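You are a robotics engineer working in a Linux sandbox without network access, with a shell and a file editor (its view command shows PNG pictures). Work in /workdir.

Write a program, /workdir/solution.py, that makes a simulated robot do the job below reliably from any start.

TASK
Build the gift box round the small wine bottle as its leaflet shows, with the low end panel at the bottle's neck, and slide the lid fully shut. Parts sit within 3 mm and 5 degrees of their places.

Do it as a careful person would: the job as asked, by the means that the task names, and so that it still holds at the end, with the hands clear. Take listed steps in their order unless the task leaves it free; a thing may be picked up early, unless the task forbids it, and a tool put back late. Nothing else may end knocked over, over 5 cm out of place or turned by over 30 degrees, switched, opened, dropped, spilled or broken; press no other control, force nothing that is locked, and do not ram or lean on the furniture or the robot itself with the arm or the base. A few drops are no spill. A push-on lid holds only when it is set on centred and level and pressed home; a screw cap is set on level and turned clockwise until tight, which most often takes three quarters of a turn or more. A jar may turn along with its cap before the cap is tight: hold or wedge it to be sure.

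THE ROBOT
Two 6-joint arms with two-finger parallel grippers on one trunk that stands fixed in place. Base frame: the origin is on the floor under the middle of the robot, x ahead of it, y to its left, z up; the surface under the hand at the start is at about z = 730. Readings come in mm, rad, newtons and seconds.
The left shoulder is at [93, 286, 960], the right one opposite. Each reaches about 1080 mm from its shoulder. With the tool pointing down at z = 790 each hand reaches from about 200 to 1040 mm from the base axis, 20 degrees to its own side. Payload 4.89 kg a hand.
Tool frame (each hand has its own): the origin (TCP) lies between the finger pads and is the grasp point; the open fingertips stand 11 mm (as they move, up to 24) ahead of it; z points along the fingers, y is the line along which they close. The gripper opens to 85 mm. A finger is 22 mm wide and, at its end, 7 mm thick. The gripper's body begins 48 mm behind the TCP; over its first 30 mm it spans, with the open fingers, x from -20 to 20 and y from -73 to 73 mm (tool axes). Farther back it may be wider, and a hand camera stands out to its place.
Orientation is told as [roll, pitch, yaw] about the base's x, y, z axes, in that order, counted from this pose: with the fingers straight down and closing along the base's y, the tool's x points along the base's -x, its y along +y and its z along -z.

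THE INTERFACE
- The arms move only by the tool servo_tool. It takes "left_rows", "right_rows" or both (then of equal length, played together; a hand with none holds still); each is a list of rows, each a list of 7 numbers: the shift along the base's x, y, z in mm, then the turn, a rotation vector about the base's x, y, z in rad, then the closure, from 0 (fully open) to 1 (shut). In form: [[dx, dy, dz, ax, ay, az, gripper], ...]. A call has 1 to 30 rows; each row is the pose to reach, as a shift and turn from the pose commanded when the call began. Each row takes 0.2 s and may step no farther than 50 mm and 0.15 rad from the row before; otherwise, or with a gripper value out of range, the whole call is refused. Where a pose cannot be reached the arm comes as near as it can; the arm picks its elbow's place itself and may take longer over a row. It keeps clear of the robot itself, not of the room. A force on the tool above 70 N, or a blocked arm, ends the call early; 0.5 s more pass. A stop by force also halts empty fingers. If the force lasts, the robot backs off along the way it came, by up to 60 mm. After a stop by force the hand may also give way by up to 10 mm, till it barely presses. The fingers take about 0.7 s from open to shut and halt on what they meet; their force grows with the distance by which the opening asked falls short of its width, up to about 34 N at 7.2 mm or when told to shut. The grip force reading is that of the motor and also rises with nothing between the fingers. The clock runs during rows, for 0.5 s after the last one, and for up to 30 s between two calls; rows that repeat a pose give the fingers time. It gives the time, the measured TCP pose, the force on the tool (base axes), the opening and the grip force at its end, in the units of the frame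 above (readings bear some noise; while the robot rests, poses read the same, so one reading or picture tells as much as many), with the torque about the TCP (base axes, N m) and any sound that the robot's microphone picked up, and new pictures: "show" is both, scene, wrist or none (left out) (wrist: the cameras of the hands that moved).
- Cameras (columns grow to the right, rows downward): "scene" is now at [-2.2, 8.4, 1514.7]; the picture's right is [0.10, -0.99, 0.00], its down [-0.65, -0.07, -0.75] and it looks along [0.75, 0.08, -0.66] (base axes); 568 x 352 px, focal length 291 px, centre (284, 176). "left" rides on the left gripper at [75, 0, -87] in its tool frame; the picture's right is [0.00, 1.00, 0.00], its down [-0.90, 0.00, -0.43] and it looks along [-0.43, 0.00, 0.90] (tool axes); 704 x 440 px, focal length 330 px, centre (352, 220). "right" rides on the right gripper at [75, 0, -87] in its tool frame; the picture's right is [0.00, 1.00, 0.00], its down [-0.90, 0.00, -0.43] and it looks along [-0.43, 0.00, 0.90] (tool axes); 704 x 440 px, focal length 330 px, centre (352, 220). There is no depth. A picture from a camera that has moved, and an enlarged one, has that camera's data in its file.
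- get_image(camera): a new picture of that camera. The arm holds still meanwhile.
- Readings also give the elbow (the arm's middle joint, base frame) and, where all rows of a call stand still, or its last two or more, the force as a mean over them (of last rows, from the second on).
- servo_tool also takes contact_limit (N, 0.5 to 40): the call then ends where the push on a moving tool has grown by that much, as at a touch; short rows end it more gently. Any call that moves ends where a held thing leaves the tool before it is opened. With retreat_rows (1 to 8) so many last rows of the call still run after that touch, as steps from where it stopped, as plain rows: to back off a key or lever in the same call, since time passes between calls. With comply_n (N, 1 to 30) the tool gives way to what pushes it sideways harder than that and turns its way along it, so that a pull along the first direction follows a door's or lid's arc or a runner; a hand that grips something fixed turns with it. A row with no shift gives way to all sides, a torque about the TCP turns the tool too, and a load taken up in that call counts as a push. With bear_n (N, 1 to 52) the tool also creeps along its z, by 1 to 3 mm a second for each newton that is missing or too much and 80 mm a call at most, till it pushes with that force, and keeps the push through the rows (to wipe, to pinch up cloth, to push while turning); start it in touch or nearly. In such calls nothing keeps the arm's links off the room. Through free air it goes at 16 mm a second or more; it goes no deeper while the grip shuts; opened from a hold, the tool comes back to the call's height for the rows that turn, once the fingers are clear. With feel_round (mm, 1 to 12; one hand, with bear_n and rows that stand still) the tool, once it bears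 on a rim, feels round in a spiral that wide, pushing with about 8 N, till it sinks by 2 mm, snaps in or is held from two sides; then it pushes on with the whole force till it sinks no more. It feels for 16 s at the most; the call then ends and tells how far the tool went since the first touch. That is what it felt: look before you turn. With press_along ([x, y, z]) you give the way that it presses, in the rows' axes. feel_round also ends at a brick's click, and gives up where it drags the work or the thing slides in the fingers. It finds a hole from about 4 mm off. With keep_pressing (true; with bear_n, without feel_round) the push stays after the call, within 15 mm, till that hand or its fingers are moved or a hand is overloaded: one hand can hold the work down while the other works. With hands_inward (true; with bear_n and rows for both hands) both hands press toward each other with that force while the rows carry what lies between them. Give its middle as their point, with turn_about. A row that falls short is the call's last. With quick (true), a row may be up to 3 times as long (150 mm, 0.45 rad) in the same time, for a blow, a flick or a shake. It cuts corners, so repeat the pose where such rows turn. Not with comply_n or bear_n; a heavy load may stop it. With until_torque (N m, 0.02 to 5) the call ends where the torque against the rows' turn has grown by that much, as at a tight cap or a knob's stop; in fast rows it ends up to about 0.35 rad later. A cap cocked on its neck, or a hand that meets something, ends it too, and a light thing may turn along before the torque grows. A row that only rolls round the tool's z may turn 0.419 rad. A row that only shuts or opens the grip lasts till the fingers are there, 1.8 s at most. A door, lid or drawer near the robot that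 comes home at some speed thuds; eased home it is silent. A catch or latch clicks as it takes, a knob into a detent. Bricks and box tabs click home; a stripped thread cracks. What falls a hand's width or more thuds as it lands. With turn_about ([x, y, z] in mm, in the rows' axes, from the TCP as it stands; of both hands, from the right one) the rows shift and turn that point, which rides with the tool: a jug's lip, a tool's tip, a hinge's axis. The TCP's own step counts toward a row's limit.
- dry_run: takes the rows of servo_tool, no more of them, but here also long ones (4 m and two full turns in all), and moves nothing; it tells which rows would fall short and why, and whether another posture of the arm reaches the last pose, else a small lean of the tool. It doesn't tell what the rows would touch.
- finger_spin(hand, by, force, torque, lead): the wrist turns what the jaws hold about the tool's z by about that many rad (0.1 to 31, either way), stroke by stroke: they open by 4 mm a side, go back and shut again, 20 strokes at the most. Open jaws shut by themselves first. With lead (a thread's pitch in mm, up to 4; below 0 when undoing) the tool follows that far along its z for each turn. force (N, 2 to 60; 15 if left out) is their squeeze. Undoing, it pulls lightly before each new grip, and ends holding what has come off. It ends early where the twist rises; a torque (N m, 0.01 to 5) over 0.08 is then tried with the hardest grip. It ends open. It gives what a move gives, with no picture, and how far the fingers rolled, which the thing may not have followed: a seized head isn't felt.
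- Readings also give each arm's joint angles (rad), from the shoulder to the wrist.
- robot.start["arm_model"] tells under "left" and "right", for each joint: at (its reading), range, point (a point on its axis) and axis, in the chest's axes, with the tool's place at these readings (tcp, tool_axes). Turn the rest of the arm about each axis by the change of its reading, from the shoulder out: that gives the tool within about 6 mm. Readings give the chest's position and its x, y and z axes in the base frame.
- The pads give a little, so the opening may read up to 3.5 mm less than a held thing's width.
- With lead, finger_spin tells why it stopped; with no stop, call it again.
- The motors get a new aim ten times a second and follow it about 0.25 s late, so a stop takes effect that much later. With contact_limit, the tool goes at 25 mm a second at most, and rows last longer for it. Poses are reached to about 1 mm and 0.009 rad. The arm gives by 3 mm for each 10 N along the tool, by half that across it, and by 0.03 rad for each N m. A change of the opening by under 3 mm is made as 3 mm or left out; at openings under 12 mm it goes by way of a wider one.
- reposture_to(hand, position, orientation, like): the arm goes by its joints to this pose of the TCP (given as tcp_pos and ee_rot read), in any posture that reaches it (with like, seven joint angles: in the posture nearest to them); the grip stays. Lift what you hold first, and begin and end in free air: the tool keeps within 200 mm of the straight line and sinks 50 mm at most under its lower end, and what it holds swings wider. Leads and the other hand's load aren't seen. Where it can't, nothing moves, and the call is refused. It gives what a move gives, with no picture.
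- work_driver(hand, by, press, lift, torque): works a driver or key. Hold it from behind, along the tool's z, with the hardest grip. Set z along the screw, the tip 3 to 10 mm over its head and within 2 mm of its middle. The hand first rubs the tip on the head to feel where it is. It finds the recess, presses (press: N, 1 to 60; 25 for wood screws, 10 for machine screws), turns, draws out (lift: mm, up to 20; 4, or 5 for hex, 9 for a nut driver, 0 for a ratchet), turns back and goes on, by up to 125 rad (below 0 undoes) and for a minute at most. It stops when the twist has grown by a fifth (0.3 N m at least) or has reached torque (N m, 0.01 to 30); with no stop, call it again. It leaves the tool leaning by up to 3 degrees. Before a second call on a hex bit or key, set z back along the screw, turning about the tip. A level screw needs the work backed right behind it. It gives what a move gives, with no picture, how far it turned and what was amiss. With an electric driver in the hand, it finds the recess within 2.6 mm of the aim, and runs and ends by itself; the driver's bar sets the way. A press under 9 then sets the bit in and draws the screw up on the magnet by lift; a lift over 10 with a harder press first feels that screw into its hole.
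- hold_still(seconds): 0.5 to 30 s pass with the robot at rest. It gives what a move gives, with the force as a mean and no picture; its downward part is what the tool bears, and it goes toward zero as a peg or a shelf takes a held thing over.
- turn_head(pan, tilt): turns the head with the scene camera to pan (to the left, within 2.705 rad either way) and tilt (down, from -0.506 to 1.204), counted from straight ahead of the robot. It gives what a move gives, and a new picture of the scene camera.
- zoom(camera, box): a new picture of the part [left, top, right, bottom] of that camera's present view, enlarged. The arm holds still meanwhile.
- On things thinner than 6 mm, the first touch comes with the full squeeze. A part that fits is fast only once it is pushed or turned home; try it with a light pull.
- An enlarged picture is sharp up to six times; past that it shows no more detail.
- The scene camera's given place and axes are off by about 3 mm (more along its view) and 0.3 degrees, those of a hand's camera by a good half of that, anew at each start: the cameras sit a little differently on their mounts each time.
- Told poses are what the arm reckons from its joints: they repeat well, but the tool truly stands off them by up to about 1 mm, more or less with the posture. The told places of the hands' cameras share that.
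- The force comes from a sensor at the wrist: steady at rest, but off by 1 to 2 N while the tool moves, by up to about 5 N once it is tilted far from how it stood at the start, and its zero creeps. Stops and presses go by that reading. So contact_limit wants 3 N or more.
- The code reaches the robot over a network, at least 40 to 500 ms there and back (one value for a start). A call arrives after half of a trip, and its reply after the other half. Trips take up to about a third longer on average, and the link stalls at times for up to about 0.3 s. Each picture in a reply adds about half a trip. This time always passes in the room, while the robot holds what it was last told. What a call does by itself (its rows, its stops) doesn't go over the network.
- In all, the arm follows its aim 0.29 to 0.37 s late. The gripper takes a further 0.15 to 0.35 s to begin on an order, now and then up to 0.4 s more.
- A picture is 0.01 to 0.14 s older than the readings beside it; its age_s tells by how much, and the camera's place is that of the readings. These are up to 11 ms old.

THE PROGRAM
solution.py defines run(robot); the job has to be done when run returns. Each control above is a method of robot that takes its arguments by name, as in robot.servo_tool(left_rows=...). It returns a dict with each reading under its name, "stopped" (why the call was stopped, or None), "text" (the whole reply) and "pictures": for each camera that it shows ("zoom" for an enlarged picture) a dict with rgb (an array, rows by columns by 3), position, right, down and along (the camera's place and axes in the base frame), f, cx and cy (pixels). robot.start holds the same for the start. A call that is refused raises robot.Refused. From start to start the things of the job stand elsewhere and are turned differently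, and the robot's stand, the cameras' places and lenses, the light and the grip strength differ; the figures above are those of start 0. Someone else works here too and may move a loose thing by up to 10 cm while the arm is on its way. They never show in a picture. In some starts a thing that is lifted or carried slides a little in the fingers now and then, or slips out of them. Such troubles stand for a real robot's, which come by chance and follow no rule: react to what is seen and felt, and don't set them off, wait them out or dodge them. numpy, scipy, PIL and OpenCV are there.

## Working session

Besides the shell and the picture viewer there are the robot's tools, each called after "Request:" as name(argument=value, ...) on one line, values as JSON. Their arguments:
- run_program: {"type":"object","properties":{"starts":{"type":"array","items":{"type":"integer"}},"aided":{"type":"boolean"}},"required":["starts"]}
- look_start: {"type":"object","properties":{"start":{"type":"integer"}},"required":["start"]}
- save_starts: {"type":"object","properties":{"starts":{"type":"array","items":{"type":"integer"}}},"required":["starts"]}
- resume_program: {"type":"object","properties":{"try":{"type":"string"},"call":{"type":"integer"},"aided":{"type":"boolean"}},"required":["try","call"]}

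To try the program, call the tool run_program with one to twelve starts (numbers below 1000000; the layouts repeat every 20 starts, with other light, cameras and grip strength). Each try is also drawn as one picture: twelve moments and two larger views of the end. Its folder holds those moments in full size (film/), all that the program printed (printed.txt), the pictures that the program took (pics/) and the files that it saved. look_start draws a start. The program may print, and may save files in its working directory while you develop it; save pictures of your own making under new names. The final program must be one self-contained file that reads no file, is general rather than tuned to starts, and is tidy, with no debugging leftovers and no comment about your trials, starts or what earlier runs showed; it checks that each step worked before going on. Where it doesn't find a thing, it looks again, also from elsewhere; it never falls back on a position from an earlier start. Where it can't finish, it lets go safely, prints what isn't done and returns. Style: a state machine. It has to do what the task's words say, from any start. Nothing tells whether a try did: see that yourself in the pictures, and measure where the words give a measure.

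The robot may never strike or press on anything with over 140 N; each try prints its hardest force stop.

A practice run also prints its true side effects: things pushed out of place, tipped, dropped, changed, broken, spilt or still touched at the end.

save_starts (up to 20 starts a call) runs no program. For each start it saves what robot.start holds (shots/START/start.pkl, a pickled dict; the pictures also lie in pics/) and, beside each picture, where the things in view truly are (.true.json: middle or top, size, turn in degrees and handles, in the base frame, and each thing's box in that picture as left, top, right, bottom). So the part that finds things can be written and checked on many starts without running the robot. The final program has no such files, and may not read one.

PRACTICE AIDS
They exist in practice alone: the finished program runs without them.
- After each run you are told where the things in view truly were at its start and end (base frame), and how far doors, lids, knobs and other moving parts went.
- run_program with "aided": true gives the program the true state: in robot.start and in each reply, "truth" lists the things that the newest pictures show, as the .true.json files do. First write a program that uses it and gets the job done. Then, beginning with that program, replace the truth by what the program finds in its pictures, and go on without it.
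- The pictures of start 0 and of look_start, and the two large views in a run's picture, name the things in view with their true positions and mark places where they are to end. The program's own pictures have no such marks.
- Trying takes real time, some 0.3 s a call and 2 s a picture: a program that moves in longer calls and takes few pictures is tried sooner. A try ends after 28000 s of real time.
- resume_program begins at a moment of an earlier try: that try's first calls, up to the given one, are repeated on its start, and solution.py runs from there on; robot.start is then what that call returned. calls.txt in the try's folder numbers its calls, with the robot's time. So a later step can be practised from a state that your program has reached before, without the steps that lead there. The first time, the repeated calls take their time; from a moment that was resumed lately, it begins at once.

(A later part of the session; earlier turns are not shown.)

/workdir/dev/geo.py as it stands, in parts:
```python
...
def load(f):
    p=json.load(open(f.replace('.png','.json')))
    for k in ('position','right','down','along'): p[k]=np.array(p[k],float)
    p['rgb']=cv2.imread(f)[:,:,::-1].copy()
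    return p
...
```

```bash
cd /workdir; ls; ls dev dev/src runs; cat dev/build.sh; cat dev/src/a_geometry.py dev/src/b_models.py
```

```text
dev
pics
runs
shots
solution.py
start0
tab.py
tab.txt
dev:
__pycache__
build.sh
core.py
ex.py
geo.py
mont.py
src

dev/src:
a_geometry.py
b_models.py
c_vision.py
d_arm.py

runs:
002_start1
003_start1
004_start1
005_start1
006_start1
007_start1
008_start13
009_start13
010_start13
011_start15
011_start2
#!/bin/bash
cat /workdir/dev/src/[a-z]_*.py > /workdir/dev/core.py
"""Builds the wine gift box round its bottle, in the order of the leaflet, and slides the lid shut.

Every thing has a model made of boxes and edges. The edges are fitted to the pictures to tell
where it is; the boxes tell what hides it and what a hand would run into. Lengths are in mm,
angles in degrees unless they are named as rad, poses are 4 x 4 matrices in the base frame.
"""
import itertools
from dataclasses import dataclass

import cv2
import numpy as np
from scipy.spatial.transform import Rotation

X, Y, Z = np.eye(3)


# ---------------------------------------------------------------------------- poses and boxes

def frame(at=(0, 0, 0), turn=(0, 0, 0)):
    """The pose at a point, turned by a rotation vector in degrees."""
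    pose = np.eye(4)
    pose[:3, :3] = Rotation.from_rotvec(np.radians(turn)).as_matrix()
    pose[:3, 3] = at
    return pose


def level(x, y, z, yaw=0.0):
    return frame((x, y, z), yaw * Z)


def from_axes(x, y, z, at):
    return np.vstack([np.column_stack([x, y, z, at]), [0, 0, 0, 1]])


def inverse(pose):
    return np.linalg.inv(pose)


def shifted(pose, by):
    return frame(by) @ pose


def placed(pose, points):
    return np.asarray(points, float) @ pose[:3, :3].T + pose[:3, 3]


def unit(vectors):
    vectors = np.asarray(vectors, float)
    return vectors / np.maximum(np.linalg.norm(vectors, axis=-1, keepdims=True), 1e-9)


def turn_between(start, end):
    """The rotation vector, in degrees and base axes, that turns one pose into the other."""
    return np.degrees(Rotation.from_matrix(end[:3, :3] @ start[:3, :3].T).as_rotvec())


def apart(start, end):
    """Distance and angle between two poses."""
    return np.linalg.norm(end[:3, 3] - start[:3, 3]), np.linalg.norm(turn_between(start, end))


def angle_between(a, b):
    return np.degrees(np.arccos(np.clip(unit(a) @ unit(b), -1, 1)))


def heading(direction):
    return np.degrees(np.arctan2(direction[1], direction[0]))


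def blend(start, end, share, extra_turns=0):
    """A pose on the way between two others; the turn about the vertical may go the long way."""
    whole = Rotation.from_matrix(end[:3, :3] @ start[:3, :3].T)
    quat = whole.as_quat(canonical=True)
    twist = np.degrees(2 * np.arctan2(quat[2], quat[3]))
    swing = turn_between(start, frame(turn=-twist * Z) @ end)
    pose = frame(turn=share * (twist + 360 * extra_turns) * Z) @ frame(turn=share * swing) @ start
    pose[:3, 3] = start[:3, 3] + share * (end[:3, 3] - start[:3, 3])
    return pose


def boxes(*spans):
    """Boxes from (x0, x1, y0, y1, z0, z1). Each is five rows: its axes, middle and half size."""
    spans = np.reshape(spans, (-1, 3, 2)).astype(float)
    axes = np.tile(np.eye(3), (len(spans), 1, 1))
    half = np.abs(spans[..., 1] - spans[..., 0]) / 2
    return np.concatenate([axes, spans.mean(2)[:, None], half[:, None]], 1)


def beam(start, end, across, width, depth):
    """A box from one point to another, `width` wide along the direction `across`."""
    start, end = np.asarray(start, float), np.asarray(end, float)
    along = unit(end - start)
    third = unit(np.cross(along, across))
    half = np.array([np.linalg.norm(end - start), width, depth]) / 2
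    return np.array([[along, np.cross(third, along), third, (start + end) / 2, half]])


def placed_boxes(pose, group):
    moved = group.copy()
    moved[:, :4] = group[:, :4] @ pose[:3, :3].T
    moved[:, 3] += pose[:3, 3]
    return moved


def corners(group):
    signs = np.array(list(itertools.product((-1, 1), repeat=3)))
    return group[:, None, 3] + (signs * group[:, None, 4]) @ group[:, :3]


def clearance(first, second):
    """The least gap between two groups of boxes, by separating axes; at most 60."""
    span = [np.einsum('nij,ni->nj', np.abs(g[:, :3]), g[:, 4]) for g in (first, second)]
    rough = np.abs(first[:, None, 3] - second[None, :, 3]) - span[0][:, None] - span[1][None]
    near = np.nonzero(rough.max(2) < 60)
    if not len(near[0]):
        return 60.0
    a, b = first[near[0]], second[near[1]]
    crossed = np.cross(a[:, :3, None], b[:, None, :3]).reshape(-1, 9, 3)
    axes = np.concatenate([a[:, :3], b[:, :3], unit(crossed)], 1)
    gaps = np.abs(np.einsum('nkj,nj->nk', axes, b[:, 3] - a[:, 3]))
    for g in (a, b):
        gaps -= np.einsum('nki,ni->nk', np.abs(axes @ g[:, :3].transpose(0, 2, 1)), g[:, 4])
    gaps[:, 6:][np.linalg.norm(crossed, axis=2) < 1e-3] = -np.inf
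    return min(60.0, gaps.max(1).min())


def hidden(eye, points, group):
    """Which points have one of the boxes between them and the eye."""
    origin = np.einsum('mij,mj->mi', group[:, :3], eye - group[:, 3])
    rays = np.einsum('mij,nj->nmi', group[:, :3], points - eye)
    rays[np.abs(rays) < 1e-9] = 1e-9
    half = group[:, 4] - 0.4
    low, high = (-half - origin) / rays, (half - origin) / rays
    enters, leaves = np.minimum(low, high).max(2), np.maximum(low, high).min(2)
    return ((enters < leaves) & (enters > 0) & (enters < 0.998)).any(1)


# ---------------------------------------------------------------------------- models of the things

def edge(start, end, normal_a, normal_b, step):
    """Marks along an edge. Each is four rows: point, direction, the normals of its two faces."""
    length = np.linalg.norm(end - start)
    count = max(1, int(length / step))
    points = start + np.outer((np.arange(count) + 0.5) / count, end - start)
    return np.array([[point, (end - start) / length, normal_a, normal_b] for point in points])


def prism(outline, low, high, axes=(X, Y, Z), step=2.0):
    """Marks on the outer edges of a counter-clockwise outline drawn out along the third axis."""
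    ring = np.array(outline, float) @ np.array(axes[:2])
    up = axes[2]
    sides = unit(np.roll(ring, -1, 0) - ring)
    normal = np.cross(axes[0], axes[1])
    outward = np.cross(sides, normal)
    marks = []
    for k, (point, following) in enumerate(zip(ring, np.roll(ring, -1, 0))):
        marks.append(edge(point + low * up, following + low * up, outward[k], -up, step))
        marks.append(edge(point + high * up, following + high * up, outward[k], up, step))
        if np.cross(sides[k - 1], sides[k]) @ normal > 0.6:
            marks.append(edge(point + low * up, point + high * up, outward[k - 1], outward[k], step))
    return np.concatenate(marks)


def block(x0, x1, y0, y1, z0, z1, step=2.0):
    return prism([(x0, y0), (x1, y0), (x1, y1), (x0, y1)], z0, z1, step=step)


class Shape:
    """A solid: `solids` are its boxes, `marks` its edges, `colour` names its material."""

    def __init__(self, spans, marks=None, colour=None, step=2.0):
        self.solids = boxes(*spans)
        self.marks = np.concatenate(marks or [block(*span, step) for span in spans])
        self.colour = colour
        points = corners(self.solids).reshape(-1, 3)
        self.low, self.high = points.min(0), points.max(0)
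        self.middle = (self.low + self.high) / 2

    def marks_for(self, eye):
        """Points and directions of the edges that are turned to an eye, given in its own frame."""
        sight = unit(eye - self.marks[:, 0])
        facing = np.einsum('nkj,nj->nk', self.marks[:, 2:], sight)
        outline = (facing.max(1) > 0.02) & (facing.min(1) <= 0.02)
        return self.marks[outline | (facing.min(1) > 0.15), :2]


class BottleShape(Shape):
    """A solid of revolution about z, whose outline depends on where it is seen from."""
    PROFILE = np.array([(0, 24.5), (3, 26), (112, 26), (124, 23.5), (146, 13), (156, 12), (196, 12)])
    CAPSULE = 162

    def __init__(self):
        spans = [(-a, a, -b, b, 0, 118) for a, b in ((26, 8), (8, 26), (22, 16), (16, 22))]
        spans += [(-17, 17, -17, 17, 118, 138), (-11, 11, -11, 11, 138, 196)]
        rims = []
        for radius, z, end in ((24.5, 0, -Z), (12, 196, Z)):
            for angle in np.arange(0, 2 * np.pi, 2 / radius):
                out = np.cos(angle) * X + np.sin(angle) * Y
                rims.append([[radius * out + z * Z, np.cross(Z, out), out, end]])
        super().__init__(spans, rims, 'capsule')

    def marks_for(self, eye):
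        z = np.arange(5.0, 195, 2.5)
        radius = np.interp(z, *self.PROFILE.T)
        slope = (np.interp(z + 1, *self.PROFILE.T) - np.interp(z - 1, *self.PROFILE.T)) / 2
        cosine = (radius + slope * (eye[2] - z)) / np.hypot(eye[0], eye[1])
        z, radius, slope, cosine = (v[np.abs(cosine) < 0.95] for v in (z, radius, slope, cosine))
        marks = [super().marks_for(eye)]
        for side in (-1, 1):
            angle = np.arctan2(eye[1], eye[0]) + side * np.arccos(cosine)
            out = np.outer(np.cos(angle), X) + np.outer(np.sin(angle), Y)
            marks.append(np.stack([radius[:, None] * out + np.outer(z, Z),
                                   unit(slope[:, None] * out + Z)], 1))
        return np.concatenate(marks)


def cradle_shape(half, height, radius):
    """A plate whose notch is an arc round the bottle's axis, which lies 40 above its foot."""
    limit = np.arccos((40 - height) / radius)
    arc = [(radius * np.sin(a), 40 - radius * np.cos(a)) for a in np.linspace(limit, -limit, 8)]
    outline = [(-half, 0), (half, 0), (half, height), *arc, (-half, height)]
    spans = [(-half, half, -4, 4, 0, 40 - radius)]
    spans += [(s * arc[0][0], s * half, -4, 4, 0, height) for s in (-1, 1)]
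    spans += [(s * arc[2][0], s * half, -4, 4, 0, arc[2][1]) for s in (-1, 1)]
    return Shape(spans, [prism(outline, -4, 4, (X, Z, Y), 1.5)], 'cherry')


def post_shape():
    """Grooves run down the +x and +y faces; z = 0 is the shoulder above the tenon."""
    outline = [(-9, -9), (9, -9), (9, -3.3), (4.7, -3.3), (4.7, 3.3), (9, 3.3), (9, 9),
               (3.3, 9), (3.3, 4.7), (-3.3, 4.7), (-3.3, 9), (-9, 9)]
    tenon = (-6, 6, -6, 6, -7.5, 0)
    spans = [(-9, 4.7, -9, 4.7, 0, 76), (0, 9, -9, -3.3, 0, 76), (-9, -3.3, 0, 9, 0, 76),
             (3.3, 9, 3.3, 9, 0, 76), tenon]
    return Shape(spans, [prism(outline, 0, 76, step=2.0), block(*tenon)], 'walnut')


def lid_shape():
    plate, handle = (-111, 111, -42.5, 42.5, 0, 6), (94.5, 110.5, -26, 26, 6, 22)
    marks = [block(*plate, step=3.0), block(*handle)]
    return Shape([plate, handle], marks, 'pine')


# Plates have x along their length, y across their faces and z = 0 at their lower edge.
POST = post_shape()
FOOT_CRADLE = cradle_shape(35, 27, 26.5)
NECK_CRADLE = cradle_shape(22, 37, 12.7)
BOTTLE = BottleShape()
SIDE_PANEL = Shape([(-103, 103, -3, 3, 0, 76), (-98.6, 98.6, 3, 13, 71, 76),
                    (-98.6, 98.6, 3, 13, 58.7, 64.7)], colour='pine')
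TALL_PANEL = Shape([(-47, 47, -3, 3, 0, 76), (-42.5, 42.5, -4, 4, 71, 76)],
                   [block(-47, 47, -3, 3, 0, 76)], 'pine')
LOW_PANEL = Shape([(-47, 47, -3, 3, 0, 64)], colour='pine')
LID = lid_shape()

# The box floor has z = 0 at its top and the bottle's foot towards +y.
FLOOR = Shape([(-67, 67, -123, 123, -14, 0)], colour='pine')

# The kit board has its origin on its top, under the floor's place.
BOARD_HEIGHT = 12
BOARD = Shape([(-170, 140, -440, 440, -BOARD_HEIGHT, 0)], step=6.0)
RACKS = Shape([(-145, -115, -394, -186, 0, 14), (-135, -85, 180, 420, 0, 13), (-85, 75, 180, 420, 0, 25)], step=4.0)
SURROUNDINGS = boxes((-900, 900, -1200, 1200, -60, -BOARD_HEIGHT))


class Body:
    """A shape at the pose where it is believed to be."""

    def __init__(self, shape, pose):
        self.shape, self.pose = shape, pose

    @property
    def solids(self):
        return placed_boxes(self.pose, self.shape.solids)

    @property
    def middle(self):
        return placed(self.pose, self.shape.middle)
```

```bash
cd /workdir; cat dev/src/c_vision.py dev/src/d_arm.py; cat solution.py; cat dev/mont.py dev/geo.py
```

```text
# ---------------------------------------------------------------------------- fitting models to pictures

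EDGE_CONTRAST = 0.025


class View:
    """A picture with its camera's pose, and the boxes of the robot that stood in it."""

    def __init__(self, picture, mount, robot_solids):
        self.told = from_axes(*(picture[key] for key in ('right', 'down', 'along', 'position')))
        self.told[:3, :3] = Rotation.from_matrix(self.told[:3, :3]).as_matrix()
        self.pose = self.told @ mount
        self.image = cv2.GaussianBlur(picture['rgb'].astype(np.float32), (0, 0), 0.8)
        self.size = np.array(self.image.shape[1::-1])
        self.focal = picture['f']
        self.centre = np.array([picture['cx'], picture['cy']]) - 0.5
        self.robot_solids = robot_solids

    @property
    def eye(self):
        return self.pose[:3, 3]

    def project(self, points):
        local = (points - self.eye) @ self.pose[:3, :3]
        return self.centre + self.focal * local[..., :2] / np.maximum(local[..., 2:], 1e-3)

    def on_plane(self, pixels, z):
        """Where the rays through these pixels meet the level plane at z."""
        flat = (np.asarray(pixels, float) - self.centre) / self.focal
        rays = flat @ self.pose[:3, :2].T + self.pose[:3, 2]
        return self.eye + rays * ((z - self.eye[2]) / np.minimum(rays[..., 2:], -1e-3))

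    def shows(self, points, solids):
        """Which points lie in the picture and are hidden neither by the boxes nor by the robot."""
        pixels = self.project(points)
        seen = ((pixels > 4) & (pixels < self.size - 5)).all(-1)
        seen[seen] = ~hidden(self.eye, points[seen], np.concatenate([solids, self.robot_solids]))
        return seen

    def sample(self, pixels):
        pixels = pixels.astype(np.float32)
        return cv2.remap(self.image, pixels[..., 0], pixels[..., 1], cv2.INTER_LINEAR,
                         borderMode=cv2.BORDER_REPLICATE)


class Trace:
    """The edges of one body as they should appear in one view, and what the picture has there."""

    def __init__(self, view, body, solids):
        self.view, self.body = view, body
        marks = body.shape.marks_for(placed(inverse(body.pose), view.eye))
        points = placed(body.pose, marks[:, 0])
        ahead = view.project(points + 0.5 * marks[:, 1] @ body.pose[:3, :3].T)
        pixels = view.project(points)
        keep = view.shows(points, solids)
        depth = np.linalg.norm(points - view.eye, axis=1)
        keep &= np.linalg.norm(ahead - pixels, axis=1) > 0.1 * view.focal / depth
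        self.points, self.pixels = marks[keep, 0], pixels[keep]
        self.along = unit(ahead - pixels)[keep]
        self.across = self.along[:, ::-1] * (-1, 1)
        self.found = self.strength = None

    def __len__(self):
        return len(self.points)

    def contrast(self, reach):
        """Relative change of colour per pixel across each mark, from -reach to reach."""
        steps = np.arange(-reach - 1, reach + 2)
        line = self.pixels[:, None] + steps[:, None] * self.across[:, None]
        colours = sum(self.view.sample(line + k * self.along[:, None]) for k in (-1.5, 0, 1.5)) / 3
        change = np.linalg.norm(colours[:, 2:] - colours[:, :-2], axis=2) / 2
        return change / (np.linalg.norm(colours[:, 1:-1], axis=2) + 60)

    def match(self, reach):
        """Finds for each mark the most telling edge within reach."""
        contrast = self.contrast(reach + 1)
        before, here, after = contrast[:, :-2], contrast[:, 1:-1], contrast[:, 2:]
        steps = np.arange(-reach, reach + 1)
        peaks = (here >= before) & (here > after) & (here > EDGE_CONTRAST)
        merit = peaks * np.minimum(here, 0.15) * np.exp(-(steps / (reach + 0.5)) ** 2)
        best = (np.arange(len(self)), merit.argmax(1))
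        bend = np.minimum(before[best] - 2 * here[best] + after[best], -1e-9)
        offset = steps[best[1]] + np.clip((before[best] - after[best]) / (2 * bend), -1, 1)
        self.found = self.pixels + offset[:, None] * self.across
        self.strength = peaks[best] * np.minimum(here[best] / 0.08, 1)

    def misses(self):
        pixels = self.view.project(placed(self.body.pose, self.points))
        return np.einsum('nj,nj->n', self.found - pixels, self.across)

    def slopes(self, freedom):
        """Pixels across each edge for each of the six motions of a freedom."""
        points = placed(self.body.pose, self.points)
        axes = self.view.pose[:3, :3]
        local = (points - self.view.eye) @ axes
        depth_part = -np.einsum('nj,nj->n', self.across, local[:, :2] / local[:, 2:])
        pull = self.view.focal / local[:, 2:] * np.column_stack([self.across, depth_part]) @ axes.T
        result = np.zeros((len(self), 6))
        for mover, sign in ((self.body, 1), (self.view, -1)):
            if mover in freedom.pivots:
                pivot = freedom.pivots[mover] @ freedom.motion
                result[:, :3] += sign * pull @ pivot[:3, :3]
                result[:, 3:] += sign * np.radians(np.cross(points - pivot[:3, 3], pull) @ pivot[:3, :3])
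        return result


class Freedom:
    """Lets bodies or cameras shift and turn together, each way by about its spread.

    The six motions are counted in the pivot's axes; without a pivot, in each mover's own.
    """

    def __init__(self, movers, spread, pivot=None):
        self.pivots = {mover: mover.pose if pivot is None else pivot for mover in movers}
        self.starts = {mover: mover.pose for mover in movers}
        self.spread = np.maximum(spread, 1e-3)
        self.value, self.expected = np.zeros(6), np.zeros(6)

    @property
    def motion(self):
        return frame(self.value[:3], self.value[3:])

    def add(self, change):
        self.value = self.value + change
        for mover, pivot in self.pivots.items():
            mover.pose = pivot @ self.motion @ inverse(pivot) @ self.starts[mover]


def traces_of(views, bodies, scenery):
    solids = np.concatenate([body.solids for body in dict.fromkeys([*bodies, *scenery])])
    traces = [Trace(view, body, solids) for view in views for body in bodies]
    return [trace for trace in traces if len(trace)]


def grid(*ranges):
    """All combinations of the six motions; each is 0 or (from, to, step)."""
    axes = [np.arange(r[0], r[1] + r[2] / 2, r[2]) if r else [0.0] for r in ranges]
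    return np.array(list(itertools.product(*axes)))


def scores(traces, freedom, changes, slack):
    """How well the edges would lie on contrast after each change, give or take `slack` mm."""
    total = np.zeros(len(changes))
    for trace in traces:
        moves = changes @ trace.slopes(freedom).T
        reach = int(min(np.abs(moves).max(), 90)) + 2
        merit = np.clip((trace.contrast(reach) - EDGE_CONTRAST / 2) / 0.06, 0, 1)
        blur = max(0.7, slack * trace.view.focal / np.linalg.norm(trace.body.middle - trace.view.eye))
        merit = cv2.GaussianBlur(merit, (int(6 * blur) | 1, 1), blur)
        index = np.clip(np.rint(moves).astype(int) + reach, 0, 2 * reach)
        total += merit[np.arange(len(trace)), index].sum(1)
    return total


def search(views, bodies, scenery, freedom, changes, slack=0.7):
    """Moves a freedom to the best of many trial changes, as a start for `fit`."""
    total = scores(traces_of(views, bodies, scenery), freedom, changes, slack)
    freedom.add(changes[total.argmax()])


def fit(views, bodies, scenery, freedoms, reaches=(6, 4, 2, 2)):
    """Moves the freedoms till the bodies' edges lie on those of the pictures."""
    weight = np.concatenate([1 / freedom.spread ** 2 for freedom in freedoms])
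    for reach in reaches:
        traces = traces_of(views, bodies, scenery)
        for trace in traces:
            trace.match(reach)
        for _ in range(3):
            normal = np.diag(weight)
            pull = -weight * np.concatenate([freedom.value for freedom in freedoms])
            for trace in traces:
                misses = trace.misses()
                trust = trace.strength / (1 + (misses / (0.3 * reach)) ** 2)
                slopes = np.hstack([trace.slopes(freedom) for freedom in freedoms])
                normal = normal + (slopes.T * trust) @ slopes
                pull = pull + slopes.T @ (trust * misses)
            for freedom, change in zip(freedoms, np.linalg.solve(normal, pull).reshape(-1, 6)):
                freedom.add(change)


def support(views, bodies, scenery, within=1.3):
    """The share of the bodies' visible edges that the pictures confirm."""
    traces = traces_of(views, bodies, scenery)
    confirmed = 0
    for trace in traces:
        trace.match(2)
        confirmed += np.sum((trace.strength > 0) & (np.abs(trace.misses()) < within))
    return confirmed / max(20, sum(map(len, traces)))


# ---------------------------------------------------------------------------- the arms

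FULL_OPENING = 85.0
TOOL_DOWN = np.diag([-1.0, 1.0, -1.0, 1.0])
HAND_EYE = np.array([75.0, 0.0, -87.0])


def fingertip(opening):
    """How far ahead of the TCP the fingertips stand; they swing on links of 57 mm."""
    return 24 - 57.15 + np.sqrt(57.15 ** 2 - (opening / 2 - 6.2) ** 2)


def finger_solids(opening):
    tip, inner = fingertip(opening), opening / 2
    spans = []
    for s in (-1, 1):
        spans += [(-11, 11, s * inner, s * (inner + 7), tip - 38, tip),
                  (-7.5, 7.5, s * (inner + 7), s * (inner + 14), tip - 42, tip - 7)]
    return boxes(*spans)


def palm_solids(opening):
    """Finger links, gripper body, camera and the box opposite the camera, in the tool frame."""
    tip, inner = fingertip(opening), opening / 2
    group = [boxes((-20, 20, -73, 73, -80, -48), (-38, 38, -38, 38, -200, -76),
                   (62, 100, -16, 16, -122, -81), (-57, -30, -25, 25, -130, -78))]
    for s in (-1, 1):
        group.append(beam((0, s * (inner + 14), tip - 38), (0, s * 66, -56), X, 28, 16))
        group.append(beam((0, s * (inner + 8), tip - 42), (0, s * 14, -72), X, 39, 12))
    return np.concatenate(group)


@dataclass
class Posture:
    spare_reach: float
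    spin: float
    links: np.ndarray


class Arm:
    """One arm: its kinematics, its latest readings and the rows that move it."""

    def __init__(self, robot, name):
        self.robot, self.name = robot, name
        self.side = 1 if name == 'left' else -1
        model = robot.start['arm_model'][name]
        points, axes = np.array(model['point']), np.array(model['axis'])
        self.base = points[0] + robot.start['chest position']
        self.upper = np.linalg.norm(np.cross(points[3] - points[1], axes[1]))
        self.fore = np.linalg.norm(np.cross(points[4] - points[3], axes[1]))
        self.offset = (points[5] - points[0]) @ axes[1]
        self.wrist = abs((points[6] - points[5]) @ axes[5])
        self.hand = abs((np.array(model['tcp']) - points[5]) @ axes[6])
        self.spin_limit = np.degrees(model['range'][6][1]) - 5
        self.read(robot.start)
        self.asked = FULL_OPENING if self.opening > 80 else 0.0

    def read(self, reply):
        turn = Rotation.from_euler('xyz', reply[self.name + '_ee_rot']).as_rotvec(degrees=True)
        self.pose = frame(reply[self.name + '_tcp_pos'], turn) @ TOOL_DOWN
        self.opening = float(np.clip(reply[self.name + '_opening'], 0, FULL_OPENING))
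        self.force = np.array(reply[self.name + '_ft_force'])

    def posture(self, pose):
        """The elbow-up posture for a tool pose; None if it is out of reach or near a lock."""
        tool = pose[:3, 2]
        centre = pose[:3, 3] - self.hand * tool
        out = (centre - self.base)[:2]
        if np.linalg.norm(out) < 300:
            return None
        bearing = np.arctan2(out[1], out[0]) - np.arcsin(self.offset / np.linalg.norm(out))
        ahead = np.cos(bearing) * X + np.sin(bearing) * Y
        aside = np.cross(Z, ahead)
        link = np.cross(tool, aside)
        if np.linalg.norm(link) < 0.35:
            return None
        link = unit(link)
        knuckle = centre - self.wrist * link
        root = knuckle - self.offset * aside
        reach = np.linalg.norm(root - self.base)
        spare = self.upper + self.fore - reach
        spin = np.degrees(np.arctan2(np.cross(link, pose[:3, 0]) @ tool, -link @ pose[:3, 0]))
        if spare < 6 or abs(spin) > self.spin_limit:
            return None
        line = (root - self.base) / reach
        foot = (reach ** 2 + self.upper ** 2 - self.fore ** 2) / (2 * reach)
        elbow = self.base + foot * line + np.sqrt(self.upper ** 2 - foot ** 2) * np.cross(line, aside)
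        inward = np.sign(self.offset) * aside
        links = np.concatenate([
            beam(centre - 60 * tool, centre + 60 * tool, link, 84, 84),
            beam(knuckle - 60 * link, centre, aside, 84, 84),
            beam(root - 60 * inward, knuckle, link, 84, 84),
            beam(elbow, root, aside, 90, 90),
            beam(self.base + 138 * inward, elbow + 138 * inward, aside, 130, 130)])
        return Posture(spare, spin, links)

    def solids(self):
        """The boxes of the arm and hand as they stand."""
        hand = np.concatenate([finger_solids(self.opening), palm_solids(self.opening)])
        posture = self.posture(self.pose)
        return np.concatenate([placed_boxes(self.pose, hand)] + ([posture.links] if posture else []))

    def send(self, rows, **options):
        closure = 1 - self.asked / FULL_OPENING
        rows = [[*map(float, row), float(closure)] for row in rows]
        reply = self.robot.servo_tool(**{self.name + '_rows': rows}, show='none', **options)
        self.read(reply)
        return reply['stopped']

    def follow(self, poses, **options):
        """Runs through poses, one for each row; tells why it stopped, if it did."""
        for first in range(0, len(poses), 28):
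            chunk = poses[first:first + 28]
            rows = [np.r_[pose[:3, 3] - self.pose[:3, 3], np.radians(turn_between(self.pose, pose))]
                    for pose in chunk]
            stopped = self.send(rows + rows[-1:], **options)
            if stopped:
                return stopped
        return None

    def line(self, goal, step=30.0, **options):
        """Moves straight to a pose, by at most `step` in a row."""
        distance, angle = apart(self.pose, goal)
        count = int(max(distance / step, angle / min(7.0, step))) + 1
        return self.follow([blend(self.pose, goal, k / count) for k in range(1, count + 1)], **options)

    def set_opening(self, opening):
        self.asked = float(np.clip(opening, 0, FULL_OPENING))
        return self.send([np.zeros(6)] * 3)


import sys,pickle; sys.path.insert(0,'/workdir/dev')
from core import *
def run(robot):
    T={t['name']:t for t in robot.start['truth']}
    O=np.array(T['small sliding lid']['centre'])+[20,286,0];O[2]=756
    arms={n:Arm(robot,n) for n in ('left','right')};data=[]
    def snap(n,tag):
        r=robot.get_image(camera=n);data.append((n,tag,r['pictures'][n],arms[n].pose if n in arms else None,{k:v for k,v in r.items() if k not in('pictures',)}))
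    def away(a): a.line(level(O[0]-220,O[1]+a.side*480,1050)@TOOL_DOWN,45)
    def view(a,P,yaw,lean,d,tag):
        R=frame(turn=yaw*Z)@frame(turn=-lean*Y)@TOOL_DOWN
        t=HAND_EYE+d*np.array([-np.sin(.3),0,np.cos(.3)])
        G=shifted(R,P-R[:3,:3]@t);p=a.posture(G)
        if p is None: print('unreach',tag);return
        a.line(G,45);e=apart(a.pose,G);a.line(G);print(tag,np.round(e,2),np.round(apart(a.pose,G),2),round(p.spare_reach),round(p.spin));snap(a.name,tag)
    for a in arms.values(): away(a)
    snap('scene','scene')
    for a in arms.values():
        for yaw,lean,d in ((0,0,230),(80,0,230),(0,25,200),(-80,0,230),(0,-15,200),(40,0,180),(-40,20,260)): view(a,O,yaw,lean,d,'floor')
        if a.name=='left':
            for yaw,lean,d in ((0,0,270),(-90,20,270),(0,30,260)): view(a,O+[-40,300,20],yaw,lean,d,'rack')
        else:
            for yaw,lean,d in ((0,0,270),(90,10,290),(0,30,280)): view(a,O+[-70,-290,20],yaw,lean,d,'posts')
            b=np.array(T['small wine bottle']['centre']);view(a,b,0,-10 if b[2]<800 else 40,240,'bottle')
        away(a)
    pickle.dump((O,data),open('data.pkl','wb'))
import sys,cv2,numpy as np
# mont.py out cols scale files...
out=sys.argv[1];c=int(sys.argv[2]);s=float(sys.argv[3])
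ims=[cv2.imread(f) for f in sys.argv[4:]]
W=int(max(i.shape[1] for i in ims)*s);H=int(max(i.shape[0] for i in ims)*s)
r=(len(ims)+c-1)//c
M=np.zeros((r*H,c*W,3),np.uint8)
for k,(im,f) in enumerate(zip(ims,sys.argv[4:])):
    im=cv2.resize(im,None,fx=s,fy=s,interpolation=cv2.INTER_AREA)[:H,:W].copy()
    cv2.putText(im,'/'.join(f.split('/')[-3:])[-34:],(3,12),0,0.4,(0,255,255),1)
    M[k//c*H:k//c*H+im.shape[0],k%c*W:k%c*W+im.shape[1]]=im
cv2.imwrite(out,M)
import json,cv2,numpy as np
def load(f):
    p=json.load(open(f.replace('.png','.json')))
    for k in ('position','right','down','along'): p[k]=np.array(p[k],float)
    p['rgb']=cv2.imread(f)[:,:,::-1].copy()
    return p
def ray(p,u,v): return p['along']+p['right']*(u-p['cx'])/p['f']+p['down']*(v-p['cy'])/p['f']
def bp(p,u,v,val,ax=2):
    d=ray(p,u,v);return p['position']+d*(val-p['position'][ax])/d[ax]
def bpr(p,u,v,val,ax=2):  # from 180-rotated picture
    H,W=p['rgb'].shape[:2]; return bp(p,W-u,H-v,val,ax)
def proj(p,P):
    v=np.asarray(P,float)-p['position'];z=v@p['along']
    return np.stack([p['cx']+p['f']*(v@p['right'])/z,p['cy']+p['f']*(v@p['down'])/z],-1)
```

```bash
cd /workdir; cat tab.txt | head -80; ls runs/011_start2 runs/011_start2/pics | head -80; cat runs/011_start2/printed.txt
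```

```text
--- 0 [636.7, 423.4, 981.7] [617.3, -202.9, 1088.1] [0.099, 0.717] [  -2.2    8.4 1514.7] 291.1 329.7 329.7 [-0.0, 0.0, 960.1]
    bottle foot cradle         [952.0, 361.0, 756.0] [70.0, 8.0, 27.0] 122.0 0 [742.0, 769.0] []
    bottle neck cradle         [720.0, 356.0, 766.0] [44.0, 8.0, 37.0] -90.0 0 [747.0, 784.0] []
    grooved walnut corner post [705.0, -245.0, 790.0] [18.0, 18.0, 83.0] -180.0 0 [748.0, 832.0] []
    grooved walnut corner post [705.0, -195.0, 790.0] [18.0, 18.0, 83.0] -90.0 0 [748.0, 832.0] []
    grooved walnut corner post [705.0, -145.0, 790.0] [18.0, 18.0, 83.0] -90.0 0 [748.0, 832.0] []
    grooved walnut corner post [705.0, -95.0, 790.0] [18.0, 18.0, 83.0] 0.0 0 [748.0, 832.0] []
    low end panel              [775.0, 484.0, 779.0] [94.0, 6.0, 64.0] -90.0 0 [747.0, 811.0] []
    mortised gift box floor    [835.0, 120.0, 749.0] [246.0, 134.0, 14.0] -90.0 0 [742.0, 756.0] []
    railed side panel          [836.0, 420.0, 785.0] [206.0, 16.0, 76.0] -90.0 1 [747.0, 823.0] []
    railed side panel          [891.0, 420.0, 785.0] [206.0, 16.0, 76.0] -90.0 1 [747.0, 823.0] []
    small sliding lid          [815.0, -166.0, 769.0] [222.0, 85.0, 22.0] -90.0 0 [758.0, 780.0] []
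    small wine bottle          [927.0, -319.0, 840.0] [52.0, 52.0, 196.0] -20.0 0 [742.0, 938.0] []
    tall end panel             [775.0, 356.0, 785.0] [94.0, 8.0, 76.0] -90.0 0 [747.0, 823.0] []
    teal kit board             [820.0, 120.0, 748.0] [880.0, 310.0, 37.0] -90.0 0 [730.0, 767.0] []
--- 1 [688.6, 388.7, 989.1] [596.2, -82.3, 1035.6] [0.122, 0.771] [  -4.7   10.  1510.2] 240.4 329.7 329.7 [-0.1, 0.1, 959.8]
    bottle foot cradle         [548.0, 511.0, 744.0] [70.0, 8.0, 27.0] 97.0 0 [730.0, 757.0] []
    bottle neck cradle         [620.0, 356.0, 766.0] [44.0, 8.0, 37.0] -90.0 0 [747.0, 784.0] []
    gift box leaflet           [989.0, 345.0, 863.0] [420.0, 193.0, 265.0] -90.0 0 [730.0, 995.0] []
    grooved walnut corner post [605.0, -245.0, 790.0] [18.0, 18.0, 83.0] -180.0 0 [748.0, 832.0] []
    grooved walnut corner post [605.0, -195.0, 790.0] [18.0, 18.0, 83.0] -90.0 0 [748.0, 832.0] []
    grooved walnut corner post [605.0, -145.0, 790.0] [18.0, 18.0, 83.0] -90.0 0 [748.0, 832.0] []
    grooved walnut corner post [605.0, -95.0, 790.0] [18.0, 18.0, 83.0] 0.0 0 [748.0, 832.0] []
    ice pail leaflet           [989.0, -105.0, 863.0] [420.0, 193.0, 265.0] -90.0 0 [730.0, 995.0] []
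    low end panel              [675.0, 484.0, 779.0] [94.0, 6.0, 64.0] -90.0 0 [747.0, 811.0] []
    mortised gift box floor    [735.0, 120.0, 749.0] [246.0, 134.0, 14.0] -90.0 0 [742.0, 756.0] []
    railed side panel          [736.0, 420.0, 785.0] [206.0, 16.0, 76.0] -90.0 1 [747.0, 823.0] []
    railed side panel          [791.0, 420.0, 785.0] [206.0, 16.0, 76.0] -90.0 1 [747.0, 823.0] []
    small sliding lid          [715.0, -166.0, 769.0] [222.0, 85.0, 22.0] -90.0 0 [758.0, 780.0] []
    small wine bottle          [808.0, -300.0, 840.0] [52.0, 52.0, 196.0] 78.0 0 [742.0, 938.0] []
    tall end panel             [675.0, 356.0, 785.0] [94.0, 8.0, 76.0] -90.0 0 [747.0, 823.0] []
    teal kit board             [720.0, 120.0, 748.0] [880.0, 310.0, 37.0] -90.0 0 [730.0, 767.0] []
--- 2 [566.9, 377.2, 1005.3] [549.5, -111.1, 985.8] [-0.007, 0.84] [-7.3000e+00 -5.0000e-01  1.5046e+03] 238.6 329.7 329.7 [0.0, -0.1, 960.0]
    bottle foot cradle         [538.0, 462.0, 756.0] [70.0, 8.0, 27.0] -80.0 0 [742.0, 769.0] []
    bottle neck cradle         [570.0, 306.0, 766.0] [44.0, 8.0, 37.0] -90.0 0 [747.0, 784.0] []
    gift box leaflet           [939.0, 295.0, 863.0] [420.0, 193.0, 265.0] -90.0 0 [730.0, 995.0] []
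    grooved walnut corner post [555.0, -295.0, 790.0] [18.0, 18.0, 83.0] -180.0 0 [748.0, 832.0] []
    grooved walnut corner post [555.0, -245.0, 790.0] [18.0, 18.0, 83.0] -90.0 0 [748.0, 832.0] []
    grooved walnut corner post [555.0, -195.0, 790.0] [18.0, 18.0, 83.0] -90.0 0 [748.0, 832.0] []
    grooved walnut corner post [555.0, -145.0, 790.0] [18.0, 18.0, 83.0] 0.0 0 [748.0, 832.0] []
    ice pail leaflet           [939.0, -155.0, 863.0] [420.0, 193.0, 265.0] -90.0 0 [730.0, 995.0] []
    low end panel              [625.0, 434.0, 779.0] [94.0, 6.0, 64.0] -90.0 0 [747.0, 811.0] []
    mortised gift box floor    [685.0, 70.0, 749.0] [246.0, 134.0, 14.0] -90.0 0 [742.0, 756.0] []
    railed side panel          [686.0, 370.0, 785.0] [206.0, 16.0, 76.0] -90.0 1 [747.0, 823.0] []
    railed side panel          [741.0, 370.0, 785.0] [206.0, 16.0, 76.0] -90.0 1 [747.0, 823.0] []
    small sliding lid          [665.0, -216.0, 769.0] [222.0, 85.0, 22.0] -90.0 0 [758.0, 780.0] []
    small wine bottle          [711.0, -505.0, 756.0] [52.0, 52.0, 196.0] -177.0 90 [726.0, 785.0] []
    tall end panel             [625.0, 306.0, 785.0] [94.0, 8.0, 76.0] -90.0 0 [747.0, 823.0] []
    teal kit board             [670.0, 70.0, 748.0] [880.0, 310.0, 37.0] -90.0 0 [730.0, 767.0] []
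--- 3 [661.0, 332.4, 1028.0] [595.8, -201.8, 1012.5] [0.089, 0.777] [  -4.6    7.3 1509.7] 246.9 329.7 329.7 [-0.0, 0.0, 960.2]
    bottle foot cradle         [568.0, 161.0, 756.0] [70.0, 8.0, 27.0] -30.0 0 [742.0, 769.0] []
    bottle neck cradle         [620.0, 356.0, 766.0] [44.0, 8.0, 37.0] -90.0 0 [747.0, 784.0] []
    gift box leaflet           [989.0, 345.0, 863.0] [420.0, 193.0, 265.0] -90.0 0 [730.0, 995.0] []
    grooved walnut corner post [605.0, -245.0, 790.0] [18.0, 18.0, 83.0] -180.0 0 [748.0, 832.0] []
    grooved walnut corner post [605.0, -195.0, 790.0] [18.0, 18.0, 83.0] -90.0 0 [748.0, 832.0] []
    grooved walnut corner post [605.0, -145.0, 790.0] [18.0, 18.0, 83.0] -90.0 0 [748.0, 832.0] []
    grooved walnut corner post [605.0, -95.0, 790.0] [18.0, 18.0, 83.0] 0.0 0 [748.0, 832.0] []
    ice pail leaflet           [989.0, -105.0, 863.0] [420.0, 193.0, 265.0] -90.0 0 [730.0, 995.0] []
    low end panel              [675.0, 484.0, 779.0] [94.0, 6.0, 64.0] -90.0 0 [747.0, 811.0] []
    mortised gift box floor    [735.0, 120.0, 749.0] [246.0, 134.0, 14.0] -90.0 0 [742.0, 756.0] []
    railed side panel          [736.0, 420.0, 785.0] [206.0, 16.0, 76.0] -90.0 1 [747.0, 823.0] []
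    railed side panel          [791.0, 420.0, 785.0] [206.0, 16.0, 76.0] -90.0 1 [747.0, 823.0] []
    small sliding lid          [715.0, -166.0, 769.0] [222.0, 85.0, 22.0] -90.0 0 [758.0, 780.0] []
    small wine bottle          [804.0, -204.0, 840.0] [52.0, 52.0, 196.0] -6.0 0 [742.0, 938.0] []
    tall end panel             [675.0, 356.0, 785.0] [94.0, 8.0, 76.0] -90.0 0 [747.0, 823.0] []
    teal kit board             [720.0, 120.0, 748.0] [880.0, 310.0, 37.0] -90.0 0 [730.0, 767.0] []
--- 4 [552.6, 245.1, 1015.9] [519.0, -288.0, 1054.5] [-0.003, 0.745] [-2.9000e+00 -3.0000e-01  1.5123e+03] 215.9 329.7 329.7 [0.1, 0.1, 959.9]
    bottle foot cradle         [629.0, 113.0, 756.0] [70.0, 8.0, 27.0] -58.0 0 [742.0, 769.0] []
    bottle neck cradle         [670.0, 256.0, 766.0] [44.0, 8.0, 37.0] -90.0 0 [747.0, 784.0] []
    grooved walnut corner post [655.0, -345.0, 790.0] [18.0, 18.0, 83.0] -180.0 0 [748.0, 832.0] []
    grooved walnut corner post [655.0, -295.0, 790.0] [18.0, 18.0, 83.0] -90.0 0 [748.0, 832.0] []
    grooved walnut corner post [655.0, -245.0, 790.0] [18.0, 18.0, 83.0] -90.0 0 [748.0, 832.0] []
    grooved walnut corner post [655.0, -195.0, 790.0] [18.0, 18.0, 83.0] 0.0 0 [748.0, 832.0] []
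    low end panel              [725.0, 384.0, 779.0] [94.0, 6.0, 64.0] -90.0 0 [747.0, 811.0] []
    mortised gift box floor    [785.0, 20.0, 749.0] [246.0, 134.0, 14.0] -90.0 0 [742.0, 756.0] []
    railed side panel          [786.0, 320.0, 785.0] [206.0, 16.0, 76.0] -90.0 1 [747.0, 823.0] []
    railed side panel          [841.0, 320.0, 785.0] [206.0, 16.0, 76.0] -90.0 1 [747.0, 823.0] []
    small sliding lid          [765.0, -266.0, 769.0] [222.0, 85.0, 22.0] -90.0 0 [758.0, 780.0] []
    small wine bottle          [860.0, -361.0, 840.0] [52.0, 52.0, 196.0] 89.0 0 [742.0, 938.0] []
    tall end panel             [725.0, 256.0, 785.0] [94.0, 8.0, 76.0] -90.0 0 [747.0, 823.0] []
runs/011_start2:
calls.txt
data.pkl
film
film.png
pics
printed.txt
solution.py

runs/011_start2/pics:
000_left.json
000_left.png
000_right.json
000_right.png
000_scene.json
000_scene.png
003_scene.json
003_scene.png
007_left.json
007_left.png
011_left.json
011_left.png
015_left.json
015_left.png
019_left.json
019_left.png
023_left.json
023_left.png
026_left.json
026_left.png
030_left.json
030_left.png
034_left.json
034_left.png
038_left.json
038_left.png
042_left.json
042_left.png
047_right.json
047_right.png
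051_right.json
051_right.png
055_right.json
055_right.png
059_right.json
059_right.png
063_right.json
063_right.png
067_right.json
067_right.png
071_right.json
071_right.png
074_right.json
074_right.png
078_right.json
078_right.png
082_right.json
082_right.png
086_right.json
086_right.png
floor [0.55 0.16] [0.89 0.  ] 184 18
floor [0.58 0.24] [0.28 0.32] 192 98
floor [0.71 0.22] [0.55 0.4 ] 313 21
floor [0.72 0.42] [0.35 0.25] 185 -61
floor [0.34 0.19] [0.81 0.32] 99 16
floor [0.5  0.36] [0.77 0.25] 193 57
floor [0.53 0.49] [0.53 0.28] 327 -25
rack [0.78 0.26] [0.81 0.26] 297 -8
rack [0.94 0.34] [0.36 0.24] 292 -114
rack [0.26 0.27] [1.05 0.49] 520 -11
floor [0.65 0.2 ] [0.94 0.4 ] 108 -28
floor [0.52 0.35] [0.81 0.22] 108 51
floor [0.24 0.21] [0.18 0.3 ] 222 -31
floor [0.21 0.21] [0.21 0.17] 116 -108
floor [0.61 0.26] [0.61 0.32] 31 -24
floor [0.26 0.27] [0.27 0.19] 101 11
floor [1.03 0.42] [0.78 0.31] 130 -78
posts [0.38 0.31] [0.49 0.31] 294 -7
posts [0.91 0.22] [0.62 0.22] 306 92
posts [0.49 0.41] [0.36 0.35] 508 -9
bottle [1.09 0.38] [0.5  0.45] 172 17
```

View /workdir/start0/pics/000_scene.png

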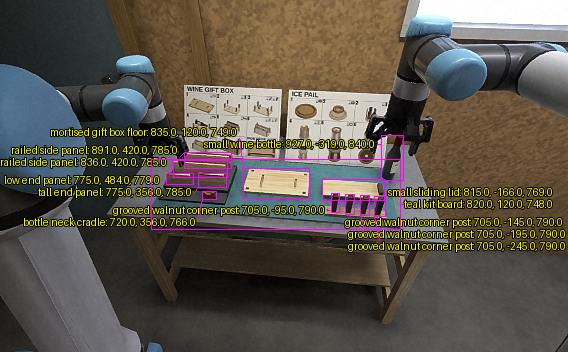

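```bash
cd /workdir; python dev/mont.py pics/m1.png 3 0.75 runs/011_start2/pics/{007,011,015,034,038,042}_left.png runs/011_start2/pics/{074,078,082}_right.png; python - <<'E'
import pickle,numpy as np
O,data=pickle.load(open('runs/011_start2/data.pkl','rb'))
print(O)
n,tag,p,pose,r=data[1]
print({k:v for k,v in p.items() if k!='rgb'})
print({k:v for k,v in r.items() if k not in('truth','text')})
print(r['text'])
E
```

```text
[685.  70. 756.]
{'position': array([617.9,  69.7, 975.3]), 'right': array([-9.e-04,  1.e+00, -5.e-04]), 'down': array([0.9022, 0.001 , 0.4315]), 'along': array([ 4.315e-01, -1.000e-04, -9.022e-01]), 'f': 329.7, 'cx': 352.0, 'cy': 220.0, 'age_s': 0.115}
{'stopped': None, 'taken': ''}
taken
```

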